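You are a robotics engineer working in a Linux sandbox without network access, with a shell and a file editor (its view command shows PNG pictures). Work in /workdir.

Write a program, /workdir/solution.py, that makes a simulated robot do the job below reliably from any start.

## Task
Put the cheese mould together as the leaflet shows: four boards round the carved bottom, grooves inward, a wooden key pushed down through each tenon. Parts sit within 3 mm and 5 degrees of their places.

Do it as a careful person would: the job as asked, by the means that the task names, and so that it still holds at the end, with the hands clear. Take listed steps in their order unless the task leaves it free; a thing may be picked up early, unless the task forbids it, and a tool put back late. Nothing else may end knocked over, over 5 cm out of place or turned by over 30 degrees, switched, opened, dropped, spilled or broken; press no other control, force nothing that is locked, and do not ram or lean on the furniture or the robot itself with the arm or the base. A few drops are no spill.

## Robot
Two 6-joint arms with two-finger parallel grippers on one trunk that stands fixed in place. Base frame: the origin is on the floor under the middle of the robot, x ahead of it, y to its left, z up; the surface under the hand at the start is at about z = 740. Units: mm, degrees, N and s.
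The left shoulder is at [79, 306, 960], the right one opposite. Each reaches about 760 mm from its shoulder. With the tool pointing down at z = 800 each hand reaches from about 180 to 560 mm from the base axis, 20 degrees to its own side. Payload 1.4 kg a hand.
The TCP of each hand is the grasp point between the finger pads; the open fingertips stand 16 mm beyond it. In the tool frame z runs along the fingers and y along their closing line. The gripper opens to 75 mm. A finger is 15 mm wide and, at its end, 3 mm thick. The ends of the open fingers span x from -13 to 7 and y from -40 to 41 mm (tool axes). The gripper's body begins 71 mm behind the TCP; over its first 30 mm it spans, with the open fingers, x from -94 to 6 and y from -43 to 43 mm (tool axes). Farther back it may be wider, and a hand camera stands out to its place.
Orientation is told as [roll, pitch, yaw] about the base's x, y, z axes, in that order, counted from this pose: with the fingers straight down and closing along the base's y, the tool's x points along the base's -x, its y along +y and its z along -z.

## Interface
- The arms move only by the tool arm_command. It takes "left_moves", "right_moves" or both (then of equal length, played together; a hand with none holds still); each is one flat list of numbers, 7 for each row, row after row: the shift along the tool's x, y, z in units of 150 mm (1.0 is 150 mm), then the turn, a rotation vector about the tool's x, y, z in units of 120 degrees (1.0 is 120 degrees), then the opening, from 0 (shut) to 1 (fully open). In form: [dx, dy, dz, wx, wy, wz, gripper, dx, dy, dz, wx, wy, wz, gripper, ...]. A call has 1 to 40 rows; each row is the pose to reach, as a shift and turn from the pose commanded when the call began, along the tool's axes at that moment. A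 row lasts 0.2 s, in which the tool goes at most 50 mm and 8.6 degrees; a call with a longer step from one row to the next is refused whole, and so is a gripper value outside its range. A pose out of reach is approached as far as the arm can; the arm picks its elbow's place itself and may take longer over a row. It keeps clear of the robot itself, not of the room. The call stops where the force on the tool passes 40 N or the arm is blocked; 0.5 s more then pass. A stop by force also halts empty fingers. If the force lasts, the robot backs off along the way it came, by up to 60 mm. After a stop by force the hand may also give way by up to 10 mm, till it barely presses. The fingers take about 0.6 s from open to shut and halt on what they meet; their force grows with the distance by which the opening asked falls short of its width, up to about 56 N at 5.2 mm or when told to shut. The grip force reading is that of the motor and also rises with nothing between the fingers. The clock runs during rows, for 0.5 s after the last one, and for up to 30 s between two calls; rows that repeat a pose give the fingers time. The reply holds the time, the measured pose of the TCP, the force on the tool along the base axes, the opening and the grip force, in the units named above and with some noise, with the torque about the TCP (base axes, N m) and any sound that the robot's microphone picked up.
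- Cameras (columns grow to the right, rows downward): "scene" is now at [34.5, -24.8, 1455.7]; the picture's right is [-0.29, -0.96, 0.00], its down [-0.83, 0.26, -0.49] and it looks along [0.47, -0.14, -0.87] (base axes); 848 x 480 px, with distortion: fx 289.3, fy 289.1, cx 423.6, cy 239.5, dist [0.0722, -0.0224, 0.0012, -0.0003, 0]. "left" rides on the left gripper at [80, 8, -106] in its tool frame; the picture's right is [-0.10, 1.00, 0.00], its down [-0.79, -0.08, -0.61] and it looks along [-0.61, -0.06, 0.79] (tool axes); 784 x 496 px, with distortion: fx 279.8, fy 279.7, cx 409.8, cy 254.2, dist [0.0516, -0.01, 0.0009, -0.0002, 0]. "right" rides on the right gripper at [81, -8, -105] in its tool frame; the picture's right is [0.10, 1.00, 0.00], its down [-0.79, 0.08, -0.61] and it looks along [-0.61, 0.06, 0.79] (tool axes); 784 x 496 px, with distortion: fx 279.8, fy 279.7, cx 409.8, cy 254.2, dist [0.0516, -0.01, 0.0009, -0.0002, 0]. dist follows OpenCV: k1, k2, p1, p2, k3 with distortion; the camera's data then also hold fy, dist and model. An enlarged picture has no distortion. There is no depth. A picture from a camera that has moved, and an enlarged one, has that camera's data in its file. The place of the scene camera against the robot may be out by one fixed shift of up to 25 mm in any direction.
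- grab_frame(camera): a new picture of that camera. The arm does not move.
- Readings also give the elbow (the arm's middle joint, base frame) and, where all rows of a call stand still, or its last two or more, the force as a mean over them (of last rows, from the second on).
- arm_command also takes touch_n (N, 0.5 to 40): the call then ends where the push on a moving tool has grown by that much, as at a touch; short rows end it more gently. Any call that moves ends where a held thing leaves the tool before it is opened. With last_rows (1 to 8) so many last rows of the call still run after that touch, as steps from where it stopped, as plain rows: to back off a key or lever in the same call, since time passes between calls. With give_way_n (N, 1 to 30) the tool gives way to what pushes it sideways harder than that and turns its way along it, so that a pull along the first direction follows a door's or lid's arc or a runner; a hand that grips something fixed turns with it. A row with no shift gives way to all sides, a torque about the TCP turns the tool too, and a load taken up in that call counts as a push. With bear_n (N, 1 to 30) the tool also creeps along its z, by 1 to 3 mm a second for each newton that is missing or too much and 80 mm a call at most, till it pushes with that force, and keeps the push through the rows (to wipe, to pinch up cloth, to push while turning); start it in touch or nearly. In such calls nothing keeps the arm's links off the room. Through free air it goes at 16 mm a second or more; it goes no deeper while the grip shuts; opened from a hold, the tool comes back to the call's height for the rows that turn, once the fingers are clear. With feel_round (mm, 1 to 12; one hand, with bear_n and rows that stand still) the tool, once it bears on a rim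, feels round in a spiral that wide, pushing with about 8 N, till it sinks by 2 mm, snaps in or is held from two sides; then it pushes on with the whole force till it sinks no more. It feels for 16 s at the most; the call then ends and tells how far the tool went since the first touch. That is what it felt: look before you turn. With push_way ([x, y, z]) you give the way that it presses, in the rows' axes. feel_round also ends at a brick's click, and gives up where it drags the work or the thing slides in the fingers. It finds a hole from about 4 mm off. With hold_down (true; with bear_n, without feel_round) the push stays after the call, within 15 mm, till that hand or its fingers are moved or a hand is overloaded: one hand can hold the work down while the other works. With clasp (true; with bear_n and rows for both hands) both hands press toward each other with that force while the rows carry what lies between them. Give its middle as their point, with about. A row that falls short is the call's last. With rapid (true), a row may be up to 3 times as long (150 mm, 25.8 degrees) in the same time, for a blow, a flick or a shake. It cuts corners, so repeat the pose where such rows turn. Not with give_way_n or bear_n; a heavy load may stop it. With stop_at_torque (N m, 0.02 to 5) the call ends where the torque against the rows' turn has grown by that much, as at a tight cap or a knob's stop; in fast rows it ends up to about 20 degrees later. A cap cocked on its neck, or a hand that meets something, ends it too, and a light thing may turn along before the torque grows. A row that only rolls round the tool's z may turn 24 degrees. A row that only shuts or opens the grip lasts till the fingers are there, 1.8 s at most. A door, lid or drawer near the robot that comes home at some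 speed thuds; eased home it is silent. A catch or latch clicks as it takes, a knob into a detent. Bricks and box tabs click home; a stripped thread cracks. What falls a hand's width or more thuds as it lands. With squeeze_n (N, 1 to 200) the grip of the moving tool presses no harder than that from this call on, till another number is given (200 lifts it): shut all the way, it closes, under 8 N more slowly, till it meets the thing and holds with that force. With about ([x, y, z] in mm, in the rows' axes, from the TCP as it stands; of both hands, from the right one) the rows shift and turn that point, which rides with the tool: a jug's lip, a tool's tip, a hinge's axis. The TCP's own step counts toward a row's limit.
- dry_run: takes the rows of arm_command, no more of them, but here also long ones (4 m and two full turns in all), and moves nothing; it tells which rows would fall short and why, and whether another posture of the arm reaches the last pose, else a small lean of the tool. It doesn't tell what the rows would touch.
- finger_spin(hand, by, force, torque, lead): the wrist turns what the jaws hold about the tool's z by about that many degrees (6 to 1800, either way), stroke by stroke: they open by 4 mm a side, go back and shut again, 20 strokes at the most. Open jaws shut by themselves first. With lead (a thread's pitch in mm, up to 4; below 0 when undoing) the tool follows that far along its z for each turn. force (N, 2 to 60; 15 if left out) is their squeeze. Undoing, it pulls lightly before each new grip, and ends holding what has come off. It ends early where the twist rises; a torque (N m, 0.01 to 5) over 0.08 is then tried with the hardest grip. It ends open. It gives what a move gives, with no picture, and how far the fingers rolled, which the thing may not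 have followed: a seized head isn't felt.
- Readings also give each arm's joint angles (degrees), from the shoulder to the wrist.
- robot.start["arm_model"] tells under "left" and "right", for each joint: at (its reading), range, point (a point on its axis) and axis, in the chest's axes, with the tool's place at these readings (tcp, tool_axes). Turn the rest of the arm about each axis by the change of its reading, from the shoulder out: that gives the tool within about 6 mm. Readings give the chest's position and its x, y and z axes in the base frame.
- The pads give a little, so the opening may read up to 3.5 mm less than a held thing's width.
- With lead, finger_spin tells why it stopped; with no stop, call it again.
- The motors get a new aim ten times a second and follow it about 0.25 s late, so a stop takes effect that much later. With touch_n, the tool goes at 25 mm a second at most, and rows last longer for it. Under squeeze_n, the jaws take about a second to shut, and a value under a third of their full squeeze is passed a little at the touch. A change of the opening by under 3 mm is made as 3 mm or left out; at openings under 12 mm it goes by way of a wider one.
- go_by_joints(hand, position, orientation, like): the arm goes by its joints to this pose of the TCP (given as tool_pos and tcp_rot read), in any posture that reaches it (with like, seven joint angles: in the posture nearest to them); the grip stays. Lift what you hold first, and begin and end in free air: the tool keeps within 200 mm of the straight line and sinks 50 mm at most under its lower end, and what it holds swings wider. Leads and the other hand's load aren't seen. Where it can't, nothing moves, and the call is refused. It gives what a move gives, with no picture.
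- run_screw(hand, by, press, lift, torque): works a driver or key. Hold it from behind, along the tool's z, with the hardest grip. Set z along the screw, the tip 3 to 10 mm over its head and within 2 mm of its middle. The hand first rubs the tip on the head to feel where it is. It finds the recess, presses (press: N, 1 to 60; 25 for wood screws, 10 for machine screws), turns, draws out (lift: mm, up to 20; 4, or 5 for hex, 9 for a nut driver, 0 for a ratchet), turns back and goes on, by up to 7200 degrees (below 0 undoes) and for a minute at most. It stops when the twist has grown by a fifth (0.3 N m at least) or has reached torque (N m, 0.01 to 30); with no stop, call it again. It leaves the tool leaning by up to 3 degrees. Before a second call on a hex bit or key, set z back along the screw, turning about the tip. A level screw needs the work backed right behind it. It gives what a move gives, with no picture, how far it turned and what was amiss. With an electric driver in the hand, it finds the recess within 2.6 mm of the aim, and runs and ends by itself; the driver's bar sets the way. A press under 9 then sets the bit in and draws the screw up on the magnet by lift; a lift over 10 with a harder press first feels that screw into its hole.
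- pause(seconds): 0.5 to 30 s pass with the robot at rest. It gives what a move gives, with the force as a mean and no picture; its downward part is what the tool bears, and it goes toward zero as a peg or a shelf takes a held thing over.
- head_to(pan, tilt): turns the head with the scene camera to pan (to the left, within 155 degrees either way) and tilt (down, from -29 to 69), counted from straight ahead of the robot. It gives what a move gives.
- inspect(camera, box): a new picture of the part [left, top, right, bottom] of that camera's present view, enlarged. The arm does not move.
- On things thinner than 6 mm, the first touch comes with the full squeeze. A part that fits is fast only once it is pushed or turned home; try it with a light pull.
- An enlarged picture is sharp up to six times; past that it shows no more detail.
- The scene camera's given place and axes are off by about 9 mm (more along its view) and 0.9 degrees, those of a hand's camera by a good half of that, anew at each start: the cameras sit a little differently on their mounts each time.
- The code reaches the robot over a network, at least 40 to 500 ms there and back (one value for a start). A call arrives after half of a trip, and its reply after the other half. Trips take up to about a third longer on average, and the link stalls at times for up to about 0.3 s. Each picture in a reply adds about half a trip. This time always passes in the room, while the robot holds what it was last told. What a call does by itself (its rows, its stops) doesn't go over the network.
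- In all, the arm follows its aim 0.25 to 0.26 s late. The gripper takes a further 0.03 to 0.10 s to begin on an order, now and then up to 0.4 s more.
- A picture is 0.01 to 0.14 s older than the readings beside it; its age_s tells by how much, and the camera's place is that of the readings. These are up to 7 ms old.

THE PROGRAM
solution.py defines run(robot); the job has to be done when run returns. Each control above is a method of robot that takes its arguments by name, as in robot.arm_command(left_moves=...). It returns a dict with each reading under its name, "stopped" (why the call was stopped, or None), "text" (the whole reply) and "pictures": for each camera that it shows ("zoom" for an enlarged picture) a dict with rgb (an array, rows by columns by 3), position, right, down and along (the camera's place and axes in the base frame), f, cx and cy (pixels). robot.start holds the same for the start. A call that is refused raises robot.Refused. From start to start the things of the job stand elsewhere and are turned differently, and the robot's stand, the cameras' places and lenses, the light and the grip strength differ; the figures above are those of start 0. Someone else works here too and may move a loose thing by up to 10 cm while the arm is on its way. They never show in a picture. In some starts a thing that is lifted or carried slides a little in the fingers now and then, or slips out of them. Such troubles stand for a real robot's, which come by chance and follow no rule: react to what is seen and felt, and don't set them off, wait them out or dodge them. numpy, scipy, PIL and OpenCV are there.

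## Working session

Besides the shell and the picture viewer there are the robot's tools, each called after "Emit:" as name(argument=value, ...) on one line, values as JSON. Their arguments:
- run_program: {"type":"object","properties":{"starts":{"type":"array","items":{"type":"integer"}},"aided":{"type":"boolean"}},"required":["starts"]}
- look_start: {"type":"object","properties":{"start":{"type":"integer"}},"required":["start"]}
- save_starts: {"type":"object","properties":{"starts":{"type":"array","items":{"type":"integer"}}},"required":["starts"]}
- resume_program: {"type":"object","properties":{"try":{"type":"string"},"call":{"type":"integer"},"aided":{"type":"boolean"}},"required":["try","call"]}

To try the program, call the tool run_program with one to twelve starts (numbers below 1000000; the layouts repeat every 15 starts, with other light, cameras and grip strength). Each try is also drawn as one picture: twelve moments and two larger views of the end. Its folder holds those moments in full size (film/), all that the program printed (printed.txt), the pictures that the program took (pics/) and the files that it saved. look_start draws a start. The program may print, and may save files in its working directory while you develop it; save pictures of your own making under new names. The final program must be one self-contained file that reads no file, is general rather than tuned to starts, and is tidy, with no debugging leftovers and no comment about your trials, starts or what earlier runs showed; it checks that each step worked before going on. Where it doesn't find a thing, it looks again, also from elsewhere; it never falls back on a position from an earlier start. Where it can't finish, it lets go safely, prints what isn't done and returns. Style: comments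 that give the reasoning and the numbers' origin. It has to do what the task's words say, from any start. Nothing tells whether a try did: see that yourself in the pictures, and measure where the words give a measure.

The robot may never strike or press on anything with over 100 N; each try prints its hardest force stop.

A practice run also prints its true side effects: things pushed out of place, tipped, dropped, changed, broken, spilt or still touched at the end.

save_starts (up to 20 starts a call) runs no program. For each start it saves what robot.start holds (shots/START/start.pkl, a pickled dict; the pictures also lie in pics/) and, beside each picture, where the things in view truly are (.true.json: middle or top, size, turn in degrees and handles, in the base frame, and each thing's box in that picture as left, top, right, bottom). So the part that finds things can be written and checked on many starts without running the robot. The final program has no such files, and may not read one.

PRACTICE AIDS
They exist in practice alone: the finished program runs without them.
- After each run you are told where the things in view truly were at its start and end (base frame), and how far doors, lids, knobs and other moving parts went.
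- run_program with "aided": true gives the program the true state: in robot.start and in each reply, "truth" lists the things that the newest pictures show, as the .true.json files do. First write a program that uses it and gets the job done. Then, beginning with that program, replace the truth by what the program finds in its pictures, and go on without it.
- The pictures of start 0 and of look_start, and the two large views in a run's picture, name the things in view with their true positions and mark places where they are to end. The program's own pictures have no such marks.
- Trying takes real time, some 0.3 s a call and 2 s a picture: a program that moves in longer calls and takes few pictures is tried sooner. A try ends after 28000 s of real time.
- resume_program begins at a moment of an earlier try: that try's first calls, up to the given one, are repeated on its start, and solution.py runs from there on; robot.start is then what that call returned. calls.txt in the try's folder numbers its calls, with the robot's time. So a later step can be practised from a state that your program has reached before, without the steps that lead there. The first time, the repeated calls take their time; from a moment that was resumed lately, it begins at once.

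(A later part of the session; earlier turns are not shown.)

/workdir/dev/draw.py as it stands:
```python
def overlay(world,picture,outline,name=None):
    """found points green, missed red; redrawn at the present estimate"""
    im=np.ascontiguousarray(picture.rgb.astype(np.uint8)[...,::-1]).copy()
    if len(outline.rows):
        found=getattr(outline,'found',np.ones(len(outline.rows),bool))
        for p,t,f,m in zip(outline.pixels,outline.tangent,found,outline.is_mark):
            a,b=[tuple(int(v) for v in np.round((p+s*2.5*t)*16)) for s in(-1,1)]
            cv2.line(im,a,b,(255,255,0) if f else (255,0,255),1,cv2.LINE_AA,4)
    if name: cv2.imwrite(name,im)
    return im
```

```bash
cd /workdir; for s in 131 135; do cp runs/042_start$s/log.txt logs/042_start$s.txt; done; awk '/DROP/{f=1} f' logs/042_start135.txt | grep -v "pic.*scene" | sed -n 4,48p | cut -c1-150; echo ....;  awk '/DROP/{f=1} f' logs/042_start131.txt | grep -v "^  pic\|^  mv" | cut -c1-130 | head -40
```

```text
TROUBLE dropped in seat_tenon_board
CHECKPOINT 153
SECURE
  mv left 2 t205 [443.3 185.4 925.6] lag [0.3 1.8 0.1] F [-1.8 0.3 -1.0] w 0.0  
SURVEY
  mv left 22 t211 [191.1 540.1 963.6] lag [1.1 0.1 -1.4] F [0.6 1.2 -0.2] w 0.0  
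  mv left 22 t225 [414.0 171.1 930.3] lag [-1.0 1.0 0.3] F [-0.6 0.5 0.3] w 75.0  
  pic 97 left b0:0.96 t1:0.84 m3:0.83 h6:0.62 k9:0.53 k10:0.73
TUMBLED 98 2 [455.4 108.2 740.0] [448.4 137.9 778.7][-12.0 -145.2 102.6] 4s
  pic 99 left b0:0.89 t2:0.95 m3:0.95 h6:0.97 k9:0.47 k10:0.86
  pic 99 left b0:0.89 t2:0.25 m3:0.95 h6:0.89 k9:0.54 k10:0.83
  pic 99 left b0:0.89 t2:0.33 m3:0.95 h6:0.97 k9:0.39 k10:0.79
  pic 99 left b0:0.89 t2:0.76 m3:0.95 h6:0.97 k9:0.44 k10:0.86
STAND_UP tenon2@[448.2 134.2 783.7]
PARK tenon2@[448.2 134.2 783.7]
DRAG tenon2@[448.2 134.2 783.7]
  mv left 17 t236 [450.2 108.4 905.4] lag [-1.0 -0.3 1.0] F [-3.0 1.9 -1.0] w 0.0  
  pic 101 left b0:0.98 t2:0.93 m3:0.89 h6:0.93 k9:0.67 k10:0.90
  mv left 8 t239 [450.9 109.4 802.9] lag [-0.3 -0.6 3.6] F [-2.1 1.0 0.7] w 0.0  
  pic 102 left b0:0.94 t2:0.92 m3:0.81 h6:0.92 k9:0.72 k10:0.84
  mv left 7 t241 [453.9 105.5 790.4] lag [1.6 -3.6 15.0] F [-1.1 0.4 3.3] w 0.0  
  mv left 4 t243 [426.6 71.1 778.8] lag [0.3 -0.0 3.5] F [-8.6 5.0 0.4] w 0.0  
  pic 103 left b0:0.99 t2:0.21 m3:0.94 h6:0.25 k9:0.61
  pic 103 left b0:0.99 t2:0.21 m3:0.94 h6:0.25 k9:0.65
  pic 103 left b0:0.99 t2:0.21 m3:0.94 h6:0.24 k9:0.65
  pic 103 left b0:0.99 m3:0.91 h6:0.24 k9:0.68
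TROUBLE a tenon is not where it was in drag
CHECKPOINT 185
SECURE
  mv left 2 t245 [426.2 72.4 819.6] lag [-0.6 0.8 -2.9] F [-0.3 0.5 -2.5] w 0.0  
  mv left 4 t246 [426.8 71.6 904.5] lag [-0.1 0.5 -3.4] F [-3.9 2.6 -2.4] w 0.0  
SURVEY
  mv left 27 t253 [189.9 540.6 964.5] lag [-0.1 0.6 -0.5] F [2.0 1.7 1.3] w 0.0  
  mv left 22 t269 [414.4 172.8 931.0] lag [-0.1 1.6 1.0] F [-1.6 0.3 -1.0] w 75.0  
  pic 122 left b0:0.96 t1:0.84 m3:0.83 h6:0.72 k9:0.53 k10:0.73
TUMBLED 123 2 [455.0 109.5 740.0] [446.5 140.7 774.1][-10.6 -138.7 106.6] 5s
  pic 124 left b0:0.88 t2:0.95 m3:0.95 h6:0.93 k9:0.53 k10:0.89
  pic 124 left b0:0.88 t2:0.33 m3:0.86 h6:0.96 k9:0.55 k10:0.82
  pic 124 left b0:0.88 t2:0.33 m3:0.86 h6:0.96 k9:0.55 k10:0.82
  pic 124 left b0:0.88 t2:0.74 m3:0.95 h6:0.96 k9:0.54 k10:0.89
STAND_UP tenon2@[447.8 134.7 783.7]
PARK tenon2@[447.8 134.7 783.7]
DRAG tenon2@[447.8 134.7 783.7]
  mv left 17 t281 [449.9 109.0 905.6] lag [-1.2 -0.1 1.3] F [-3.1 2.0 -0.8] w 0.0  
  pic 126 left b0:0.98 t2:0.92 m3:0.88 h6:0.93 k9:0.74 k10:0.91
....
DROP mortise [525.3 -111.9 862.0]
TROUBLE dropped in seat_mortise_board
CHECKPOINT 215
SECURE
SURVEY
TUMBLED 125 2 [526.3 -73.2 740.0] [520.8 -109.6 791.8][-87.0 -45.9 67.1] 6s
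TUMBLED 136 2 [426.2 106.4 740.0] [421.5 124.0 733.0][51.1 -19.1 21.0] 6s
TUMBLED 139 3 [426.2 106.4 740.0] [423.0 122.7 726.7][54.6 -18.4 19.6] 7s
TUMBLED 142 4 [426.2 106.4 740.0] [226.9 170.2 759.1][129.2 -45.6 55.3] 10s
TUMBLED 154 2 [555.2 -143.5 740.0] [521.8 -113.3 782.5][45.8 84.0 -137.6] 5s
TUMBLED 157 3 [555.2 -143.5 740.0] [460.2 -154.9 779.3][46.9 54.6 75.7] 7s
TUMBLED 160 4 [555.2 -143.5 740.0] [525.6 -121.6 764.8][20.6 -42.6 79.6] 9s
TUMBLED 171 2 [386.6 89.1 740.0] [381.1 109.6 717.9][52.3 -1.2 17.1] 4s
TUMBLED 174 3 [386.6 89.1 740.0] [403.0 105.5 709.2][-41.5 -47.0 166.6] 8s
TUMBLED 177 4 [386.6 89.1 740.0] [407.0 93.9 750.1][45.0 -103.8 -7.5] 10s
TUMBLED 189 2 [551.2 -94.5 740.0] [470.2 -137.6 767.2][-21.8 53.1 -79.9] 5s
TUMBLED 192 3 [551.2 -94.5 740.0] [463.6 -139.6 776.8][-30.4 63.0 -76.0] 6s
TUMBLED 195 4 [551.2 -94.5 740.0] [462.4 -140.0 779.0][-37.1 63.8 -81.1] 7s
TUMBLED 210 2 [258.7 98.9 740.0] [268.8 61.3 747.9][5.1 162.2 63.2] 4s
TUMBLED 213 3 [258.7 98.9 740.0] [230.6 66.2 724.7][-108.0 3.1 -40.5] 6s
TUMBLED 216 4 [258.7 98.9 740.0] [290.7 121.4 723.7][78.7 54.2 -96.7] 10s
TUMBLED 230 2 [516.2 -110.2 740.0] [510.5 -106.1 784.6][30.0 94.8 -125.4] 4s
TUMBLED 233 3 [516.2 -110.2 740.0] [462.3 -141.9 777.5][-43.3 57.1 -89.0] 7s
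TUMBLED 236 4 [516.2 -110.2 740.0] [460.7 -164.5 780.7][36.5 63.6 75.7] 8s
TUMBLED 246 2 [279.6 124.7 740.0] [284.8 72.3 752.7][-47.4 -82.3 -90.2] 4s
TUMBLED 249 3 [279.6 124.7 740.0] [286.4 118.3 723.5][53.7 -125.0 -85.3] 6s
TUMBLED 252 4 [279.6 124.7 740.0] [264.1 140.7 734.3][-25.0 144.3 -17.5] 9s
TUMBLED 262 2 [573.2 -170.6 740.0] [513.7 -106.0 771.5][54.3 -45.1 70.9] 4s
TUMBLED 265 3 [573.2 -170.6 740.0] [513.9 -105.9 771.3][54.2 -45.1 70.7] 6s
TUMBLED 268 4 [573.2 -170.6 740.0] [508.6 -103.0 768.6][55.1 -42.2 80.8] 8s
TROUBLE not found: key in survey
CHECKPOINT 462
SECURE
SURVEY
TUMBLED 290 2 [556.8 -173.1 740.0] [518.4 -167.2 794.7][14.1 -137.3 -96.5] 4s
TUMBLED 293 3 [556.8 -173.1 740.0] [508.1 -98.7 771.7][61.1 -49.0 81.9] 6s
TUMBLED 296 4 [556.8 -173.1 740.0] [516.5 -108.7 784.7][35.0 97.5 -134.1] 8s
TUMBLED 308 2 [420.9 107.9 740.0] [431.8 122.8 724.8][37.1 52.5 -151.8] 4s
TUMBLED 311 3 [420.9 107.9 740.0] [424.1 121.4 726.0][53.1 -21.4 21.1] 6s
TUMBLED 314 4 [420.9 107.9 740.0] [235.5 99.7 744.4][-37.2 -59.3 -68.8] 7s
```

```bash
cd /workdir; ls; wc -l src/*; ls backup logs | head -80; cat tools/dev.sh; cat tools/build.py
```

```text
backup
dev
logs
pics
runs
shots
solution.py
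src
start0
tools
   146 src/10_geometry.py
   167 src/20_shapes.py
   193 src/30_world.py
   264 src/40_seeing.py
   161 src/50_rig.py
    78 src/55_mould.py
   195 src/60_finding.py
   427 src/70_planning.py
   218 src/80_handling.py
   200 src/85_seating.py
   237 src/90_run.py
  2286 total
backup:
src_026
src_029
src_031
src_032
src_036
src_042

logs:
029_start100.txt
029_start102.txt
029_start103.txt
029_start104.txt
029_start105.txt
029_start106.txt
029_start107.txt
029_start108.txt
029_start109.txt
029_start110.txt
029_start111.txt
029_start99.txt
030_start100.txt
031_start105.txt
032_start112.txt
032_start113.txt
032_start114.txt
032_start115.txt
032_start116.txt
032_start117.txt
033_start114.txt
034_start117.txt
035_start113.txt
036_start113.txt
037_start118.txt
037_start119.txt
037_start120.txt
037_start121.txt
037_start122.txt
037_start123.txt
037_start124.txt
037_start125.txt
041_start119.txt
042_start131.txt
042_start135.txt
#!/bin/sh
cd /workdir; python3 tools/build.py dev/draw.py dev/hooks.py "$@"
"""build.py [extra dev files...]: concatenates src/*.py (+ extras) into solution.py"""
import glob,sys
extra=sys.argv[1:]
s=''.join(open(f).read() for f in sorted(glob.glob('/workdir/src/*.py')))
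for f in extra: s+='\n\n'+open(f).read()
open('/workdir/solution.py','w').write(s)
compile(s,'solution.py','exec'); print(len(s.splitlines()),'lines')
```

```bash
cd /workdir; cat src/90_run*; cat src/80_handling*
```

```text
# ---------------------------------------------------------------- the job

def secure(rig):
    """After trouble: forgets what has left the fingers, lets go of what stands, and lifts the hands."""
    world = rig.world
    for hand in HANDS:
        if part := world.held(hand):
            rig.grip(hand, 0)
            holes = seats(world, "key") + holder_seats(world) if part.kind == "key" else []
            if not is_gripped(world, part):
                part.anchor = part.hand = None
            elif ((world.pose(part) @ inv(rest_of(part)))[2, 3] < TABLE + 4
                  or any(hole.has(part) and hole.offset(part)[2] < KEY_NECK - 6 for hole in holes)):
                release(rig, part)
        rise(rig, hand)


def find_tumbled(rig, part, picture):
    """A part that has slipped may also lean on another, or stand on it. If the picture shows its
    colour somewhere, that place is looked at from more sides. Among so many poses some fit by
    chance, so a close fit is asked for."""
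    world, shape = rig.world, part.shape
    middles = Sight(world, picture, shape.colour).blot(world, shape.radius)
    if not len(middles):
        return

    def sight(camera):
        return Sight(world, rig.take_picture(camera, middles, 1.6 * shape.radius), shape.colour)

    sights = [sight(picture.camera)]
    bearing = np.degrees(np.arctan2(*(middles[0] - middles[-1])[1::-1]))
    for hand, view in itertools.islice(side_views(world, on_table(*middles.mean(0)[:2], bearing)), 3):
        rest(rig, OTHER[hand])
        go_to(rig, hand, view, FULL_OPENING)
        world_from(world, rig.take_picture(hand, middles, 200))
        sights.append(sight(hand))
        poses = tumbled_poses(shape, sights, np.vstack([middles, sights[-1].blot(world, shape.radius)]))
        if try_poses(rig, part, [(poses, spread(4, 6), unrelated(world))], hand, 0.77):
            part.misses = 0
            return


def survey(rig):
    """With the arms out of the way, checks what is believed and finds what is missing. What the
    scene camera cannot see, the hands look for from other sides."""
    world = rig.world
    free = [hand for hand in HANDS if not world.held(hand)]
    for hand in free:
        rest(rig, hand)
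    for part in world.known():
        if not part.hand and (is_elusive(part) or rig.look("scene", [part], margin=25)):
            part.anchor = None
    views = [(hand, tool(x, y * SIDE[hand], 945, heading * SIDE[hand]))
             for x, y, heading in ((400, 130, -50), (430, 400, 0), (480, 220, -100), (330, 50, -30)) for hand in free]
    for camera, view in [("scene", None)] + views:
        if not world.lost():
            return
        if camera in HANDS:
            rest(rig, OTHER[camera])
            go_to(rig, camera, view, FULL_OPENING)
        picture = rig.take_picture(camera, box((230, GRID_X[-1]), both(650), (TABLE, TABLE + BOARD_TOP)), 0)
        if camera in HANDS and world.known():
            world_from(world, picture)
        find_missing(rig, picture)
        if world.lost(*SEATING) and rig.calibrated == set(HANDS):
            find_tumbled(rig, world.lost(*SEATING)[0], picture)
    if lost := world.lost():
        for part in lost:
            part.misses = 0
        raise Trouble("not found: " + ", ".join(part.kind for part in lost))


def calibrate(rig, hand):
    """Two wide views of the parts tell the arm's errors; the fingers' outline, its camera's place."""
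    world = rig.world
    for pose, opening in ((tool(380, 200 * SIDE[hand], 960), FULL_OPENING), (tool(380, 60 * SIDE[hand], 930, -60 * SIDE[hand]), 30)):
        rest(rig, OTHER[hand])
        go_to(rig, hand, pose, opening)
        world_from(world, rig.take_picture(hand, carry(pose, box(both(300), both(300), (100,)))))
        absorb(world, rig.take_picture(hand, carry(world.pose(hand), box((-30, 8), both(opening / 2 + 18), (-40, 15)))), [], fingers=True)
    world_from(world, rig.take_picture(hand, carry(pose, box(both(300), both(300), (100,)))))
    rig.calibrated.add(hand)


def find_groove(rig, board):
    """The scene camera sees neither face of a board that points at it; a hand looks from the side."""
    for hand, view in side_views(rig.world, rig.world.pose(board)):
        if board.star < 1:
            go_over(rig, hand, view, FULL_OPENING)
            rig.see(hand, [board])
    if board.star < 1:
        raise Trouble("a board's groove could not be made out")


def clear(rig, ground, site, but=None):
    """Moves the loose boards off this ground; tells whether there were any."""
    world = rig.world
    for moves in range(8):
        boards = [board for board in world.known("tenon", "mortise") if board not in [but, *in_mould(world, board.kind)]
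                  and gap(carry(world.pose(board), PART_DOTS[board.kind]), ground) < 12]
        if not boards:
            return moves > 0
        board = max(boards, key=lambda board: len(workable(world, board, world.pose(board), moving_grasps(board))))
        park(rig, board, [keep_clear(site), *ground], wanted_at(world, board.kind, site))
    raise Trouble("a board stays in the way")


def place_bottom(rig):
    """Step 1: clears the site and the way to it of boards, and slides the bottom there."""
    world = rig.world
    site, way = choose_site(world)
    clear(rig, [keep_clear(site)] + [(SHAPES["bottom"], pose) for pose in way[::2]], site)
    for _ in range(9):
        here = mould_frame(world)
        distance, angle = apart(here, site)
        if distance > (40 if angle > 4 else 15):
            ahead = np.argmin([apart(here, pose)[0] for pose in way])
            drag(rig, world.known("bottom")[0], drag_way(here, way[min(ahead + 2, len(way) - 1)][:2, 3]) + way[ahead + 3:])
        elif angle > 4:
            spin(rig, site)
        else:
            return
    raise Trouble("the bottom would not slide to its place")


def place_all(rig, kind):
    """Steps 2 to 4. A board that no seating grasp reaches, or whose groove would face the wrong
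    way, is first stood somewhere else."""
    world = rig.world
    for _ in range(10):
        if not (errand := next_errand(world, kind)):
            return
        part, seat, grasp = errand
        way_in = [(part.shape, pose) for pose in line(*seating_poses(kind, seat.pose()), 15)]
        if kind != "key" and clear(rig, way_in, mould_frame(world), but=part):
            continue
        if grasp:
            take(rig, part, grasp)
            if not seat.has(part):
                lift(rig, part)
            if kind != "key" and carry(inv(part.anchor), [FINGERTIP])[0, 2] < PLATE_Z[1] + 3:
                raise Trouble("the fingertips would meet the bottom")
            SEATING[kind](rig, part, seat)
        elif not any(hole.has(part) for hole in [seat, *holder_seats(world)]):
            # It is taken again at once, so it may stand close by the mould, where both hands reach.
            park(rig, part, [], [seating_grasps(world, kind, seat.pose())])
        else:
            raise Trouble(f"no hand can take a {kind} to its seat")
    raise Trouble(f"a {kind} would not stay in its seat")


def unload(rig, part):
    """Finds a place for what a hand holds: for a key, a hole in the mould if that is ready, or in a holder."""
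    world = rig.world
    if part.kind == "key" and not is_flat(part):
        ready = all(seat.is_done() for seat in seats(world, "mortise"))
        for seat in seats(world, "key") * ready + holder_seats(world):
            tools = seat.pose() @ turn("z", np.array([0, 180])) @ inv(part.anchor)
            if not seat.sitter() and reaches(world, part.hand, tools).any():
                return seat_key(rig, part, seat)
    site = mould_frame(world) if in_mould(world, "tenon") else on_table(SITE_X, 0, 0)
    wanted = [] if part.kind == "key" or is_flat(part) else wanted_at(world, part.kind, site)
    park(rig, part, [keep_clear(mould_frame(world))], wanted)


def stand_up(rig, part):
    """No one hand can set a fallen part upright without its body meeting the table, so the part is
    passed from hand to hand. If it lies the wrong way for that, it is first laid or slid elsewhere."""
    world = rig.world
    grasps = [grasp for grasp in flat_grasps(part.kind) if meeting(world, part.kind, grasp)]
    for _ in range(8):
        for grasp in workable(world, part, world.pose(part), grasps):
            take(rig, part, grasp)
            lift(rig, part)
            hand_over(rig, part, *meeting(world, part.kind, grasp))
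            return unload(rig, part)
        park(rig, part, [], [grasps])
    raise Trouble(f"a fallen {part.kind} could not be stood up")


def work(rig):
    """The leaflet's steps, from wherever things stand."""
    world = rig.world
    for part in filter(None, map(world.held, HANDS)):
        unload(rig, part)
    for hand in HANDS:
        if hand not in rig.calibrated:
            calibrate(rig, hand)
    for part in filter(is_flat, world.known("tenon", "mortise", "key")):
        stand_up(rig, part)
    for board in world.known("tenon", "mortise"):
        if board not in in_mould(world, board.kind):
            find_groove(rig, board)
    if not in_mould(world, "tenon"):
        place_bottom(rig)
    if not in_mould(world, "mortise"):  # these lock the tenon boards
        place_all(rig, "tenon")
    place_all(rig, "mortise")
    place_all(rig, "key")


def give_up(rig):
    """Puts down what is still in a hand, on a free spot or else straight below, and clears the hands."""
    world = rig.world
    for hand in HANDS:
        with contextlib.suppress(Trouble):
            secure(rig)
            if world.held(hand):
                park(rig, world.held(hand), [], [])
        if part := world.held(hand):
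            with contextlib.suppress(Trouble):
                rig.push(hand, (0, 0, TABLE - carry(world.pose(part), part.shape.corners)[:, 2].min()), 6)
            withdraw(rig, hand, wide_open(part))
            part.anchor = part.hand = None
        with contextlib.suppress(Trouble):
            rest(rig, hand)


def run(robot):
    rig = Rig(robot)
    rig.note(robot.head_to(pan=0, tilt=60))
    rig.world.head = camera_pose(robot.grab_frame(camera="scene")["pictures"]["scene"])
    for rounds_left in range(14, -1, -1):
        try:
            secure(rig)
            survey(rig)
            if not undone(rig.world):
                print("The mould is together.")
                return
            if rounds_left:
                work(rig)
        except Trouble as trouble:
            print(f"Looking again: {trouble}.")
    give_up(rig)
    print("Not in place:", ", ".join(undone(rig.world)))


# ---------------------------------------------------------------- handling

def rise(rig, hand):
    """Straight up till the fingers are clear of the boards, then on to the height of travel."""
    if (low := TABLE + BOARD_TOP + 22 - rig.world.pose(hand)[2, 3]) > 5:
        rig.push(hand, (0, 0, low))
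    if rig.world.pose(hand)[2, 3] < HOVER - 10:
        rig.push(hand, (overhead(rig.world, hand, rig.world.pose(hand)) - rig.world.pose(hand))[:3, 3])


def go_to(rig, hand, goal, opening=None):
    """Up, and over to a pose at the height of travel."""
    rise(rig, hand)
    load = rig.world.held(hand)
    for stop in route(rig.world, hand, goal, 20 if load else opening or rig.opening[hand]):
        rig.travel(hand, stop, opening)
    if load:
        rig.world.loosen(load, in_fingers(load, 1.5))
        check_grip(rig, load)


def rest(rig, hand):
    if apart(rig.world.pose(hand), rest_pose(hand))[0] > 70:
        go_to(rig, hand, rest_pose(hand))


def go_over(rig, hand, pose, opening=None):
    """Brings a hand above a pose, with the other out of its way. Before it goes down, the scene
    camera checks that nothing has been moved meanwhile. The arm itself may be what spoils that
    view, so a part is not doubted twice at one place."""
    world = rig.world
    rest(rig, OTHER[hand])
    go_to(rig, hand, overhead(world, hand, pose), opening)
    for part in rig.look("scene", [part for part in world.known("bottom", "tenon", "mortise") if not part.hand]):
        if apart(part.doubted, world.pose(part))[0] > 5 and rig.look("scene", [part], margin=25):
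            part.doubted = world.pose(part)
            raise Trouble(f"a {part.kind} seems to have been moved")


def settle(rig, hand, goal, within):
    """Moves until the readings, as corrected, are at the goal. A small move straight to it would
    turn some joints back, and their friction would throw it farther off than it was; so the hand
    draws back a little and comes in as it did before."""
    for _ in range(3):
        distance, angle = apart(rig.world.pose(hand), goal)
        if max(distance, angle) < within:
            break
        if distance > 10:
            rig.move(hand, goal)
        else:
            aim = rig.world.to_reading(hand, goal) @ rig.lag(hand)
            back = aim @ shift(z=-14)
            rig.play(hand, line(rig.aim[hand], back, 10) + line(back, aim, 10, eased=True))


def is_gripped(world, part):
    return -4.5 < world.width[part.hand] - width_held(part) < 2.5  # the pads give by up to 3.5 mm


def check_grip(rig, part):
    if not is_gripped(rig.world, part):
        raise Trouble(f"the {part.kind} is not in the fingers")


def close_on(rig, part, grasp):
    """Moves in on a part, looking at it on the way, and grips it."""
    world, hand = rig.world, grasp.hand
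    part.misses += 1
    rig.see(hand, [part], margin=40)
    settle(rig, hand, grasp.approach(world.pose(part))[1], 4)
    rig.see(hand, [part], margin=20)
    settle(rig, hand, world.pose(part) @ grasp.take @ shift(z=-36), 2.5)
    settle(rig, hand, world.pose(part) @ grasp.take, 2.5)
    rig.see(hand, [part], margin=20)
    settle(rig, hand, world.pose(part) @ grasp.take, 2.5)
    rig.grip(hand, 0)
    # Closing lays the part flat on the pads; along them it stays where it was.
    astray = to_twist(inv(world.pose(hand)) @ world.pose(part) @ grasp.take) * (1, 0, 1, 0, 1, 0)
    world.put(part, from_twist(astray) @ inv(grasp.hold), spread(0.3, 0.3), hand)
    world.loosen(part, in_fingers(part, 1.8))
    part.snug = False
    check_grip(rig, part)
    part.misses = 0


def take(rig, part, grasp):
    go_over(rig, grasp.hand, grasp.approach(rig.world.pose(part))[1], grasp.opening)
    close_on(rig, part, grasp)


def lift(rig, part):
    rig.push(part.hand, (0, 0, 45), step=12)
    check_grip(rig, part)
    rig.see(part.hand, [part], margin=20)


def withdraw(rig, hand, opening):
    """Opens the fingers and draws them straight back. What the arm is pushing with is taken back
    first, or the hand would spring aside, and a finger would drag the part along."""
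    strain = (rig.aim[hand] - rig.world.read[hand])[:3, 3]
    if np.linalg.norm(strain) > 5.5:
        rig.push(hand, strain * (4.5 / np.linalg.norm(strain) - 1))
    rig.grip(hand, opening)
    rig.play(hand, line(rig.aim[hand], rig.aim[hand] @ shift(z=-50), 15))


def release(rig, part):
    """Lets go of a part that stands on the table or in a hole."""
    world, hand, opening, rest = rig.world, part.hand, wide_open(part), rest_of(part)
    pose, jacobian = world.part(part)
    if part.kind == "key" and not is_flat(part):
        world.put_by(part, pose, spread(1.5, 3), jacobian)
    else:
        ground = pose @ inv(rest)
        world.put_by(part, on_table(*ground[:2, 3], yaw_of(ground)) @ rest, flat_spread(rest, 1.5, 1), jacobian)
    withdraw(rig, hand, opening)
    rig.see(hand, [part], margin=30)


def bring(rig, part, pose, step=20.0):
    rig.move(part.hand, pose @ inv(part.anchor), step)


def set_down(rig, part, place):
    go_over(rig, part.hand, place @ inv(part.anchor))
    for height in (50, 8, -2):
        rig.look(part.hand, [part], margin=50)
        check_grip(rig, part)
        bring(rig, part, shift(z=height) @ place, 20 if height > 0 else 4)
    release(rig, part)


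def park(rig, part, reserved, wanted):
    """Puts a part on a free place. One that cannot be gripped where it is, is only slid clear."""
    world = rig.world
    if not part.hand and not workable(world, part, world.pose(part), moving_grasps(part)):
        part.misses += 1
        return drag(rig, part, way_out(world, part))
    grasp, place = parking(world, part, reserved, wanted)
    if not part.hand:
        take(rig, part, grasp)
        lift(rig, part)
    set_down(rig, part, place)


def hand_over(rig, part, pose, grasp):
    """The part is held out at this pose, and the other hand takes it with this grasp."""
    world, giver, hold, opening = rig.world, part.hand, part.anchor, wide_open(part)
    go_to(rig, giver, pose @ inv(hold))
    rig.see(giver, [part], margin=20)
    go_to(rig, grasp.hand, world.pose(part) @ grasp.take @ shift(z=-80), grasp.opening)
    try:
        close_on(rig, part, grasp)
    except Trouble:
        world.put(part, hold, spread(2, 2), giver)
        withdraw(rig, grasp.hand, grasp.opening)
        raise
    withdraw(rig, giver, opening)
    rig.see(grasp.hand, [part], margin=20)


PRESS = 12.0  # the arm gives by about 2.5 mm a newton, so this presses with about 5 N


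def drag(rig, part, way):
    """For the bottom, which is too wide to grip, and for what has fallen where it cannot be gripped:
    the shut fingers press on it and slide it along."""
    world, spot = rig.world, pressing_spot(rig.world, part)
    if not (hold := drag_hold(world, part, way, pressing_holds(world, part))):
        raise Trouble(f"no hand can slide a {part.kind}")
    hand, poses = hold

    def miss(pose):
        return (carry(world.pose(part), [spot]) - carry(pose, [FINGERTIP]))[0]

    go_over(rig, hand, poses[0], 0)
    part.misses += 1
    for margin in (30, 12):
        rig.see(hand, [part], margin=margin)
        poses = shift(*miss(poses[0])) @ poses
        settle(rig, hand, shift(z=12) @ poses[0], 4)
    part.misses = 0
    rig.move(hand, shift(z=-PRESS) @ poses[0], step=6)
    # The hand trails its aim by 2 cm, so the end is aimed at more than once.
    for stretch in [poses[first:first + 6] for first in range(1, len(poses), 6)] + [poses[-1:]] * 3:
        before, lag = world.pose(hand), rig.lag(hand)
        if len(stretch) == 1 and np.linalg.norm((before - stretch[0])[:2, 3]) < 6:
            break
        level = shift(z=before[2, 3] - poses[0, 2, 3])
        rig.play(hand, [world.to_reading(hand, pose) @ lag for pose in line(before, level @ stretch[0], 12) + list(level @ stretch[1:])])
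        moved = carry(world.pose(hand), [FINGERTIP]) - carry(before, [FINGERTIP])
        world.put_by(part, shift(*moved[0, :2]) @ world.pose(part), flat_spread(part.anchor, 6, 6), world.hand(hand)[1])
        rig.see(hand, [part], margin=50)
        if np.linalg.norm(miss(world.pose(hand))) > 25:
            break  # the fingertips are skidding, and had better be set on anew
    # The lag is taken back first, or the fingertips would skid as they lift.
    rig.play(hand, line(rig.aim[hand], shift(z=4) @ world.read[hand], 6))
    rig.push(hand, (0, 0, 50))
    world.loosen(part, flat_spread(part.anchor, 2, 2))
    rig.see(hand, [part], margin=25)


def spin(rig, site):
    world, bottom = rig.world, rig.world.known("bottom")[0]
    hand, poses = spin_hold(world, site)
    go_over(rig, hand, poses[0], 0)
    rig.see(hand, [bottom], margin=30)
    settle(rig, hand, shift(z=25) @ poses[0], 4)
    rig.see(hand, [bottom], margin=30)
    settle(rig, hand, poses[0], 3)
    lag = rig.lag(hand)
    rig.play(hand, [world.to_reading(hand, pose) @ lag for pose in line(poses[0], poses[1], 7) + list(poses[2:])])
    world.put_by(bottom, poses[-1] @ inv(poses[1]) @ world.pose(bottom), flat_spread(UPRIGHT, 6, 6), world.hand(hand)[1])
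    rig.move(hand, poses[-1] @ inv(poses[1]) @ poses[0])
    rise(rig, hand)
    rig.see(hand, [bottom], margin=60)
```

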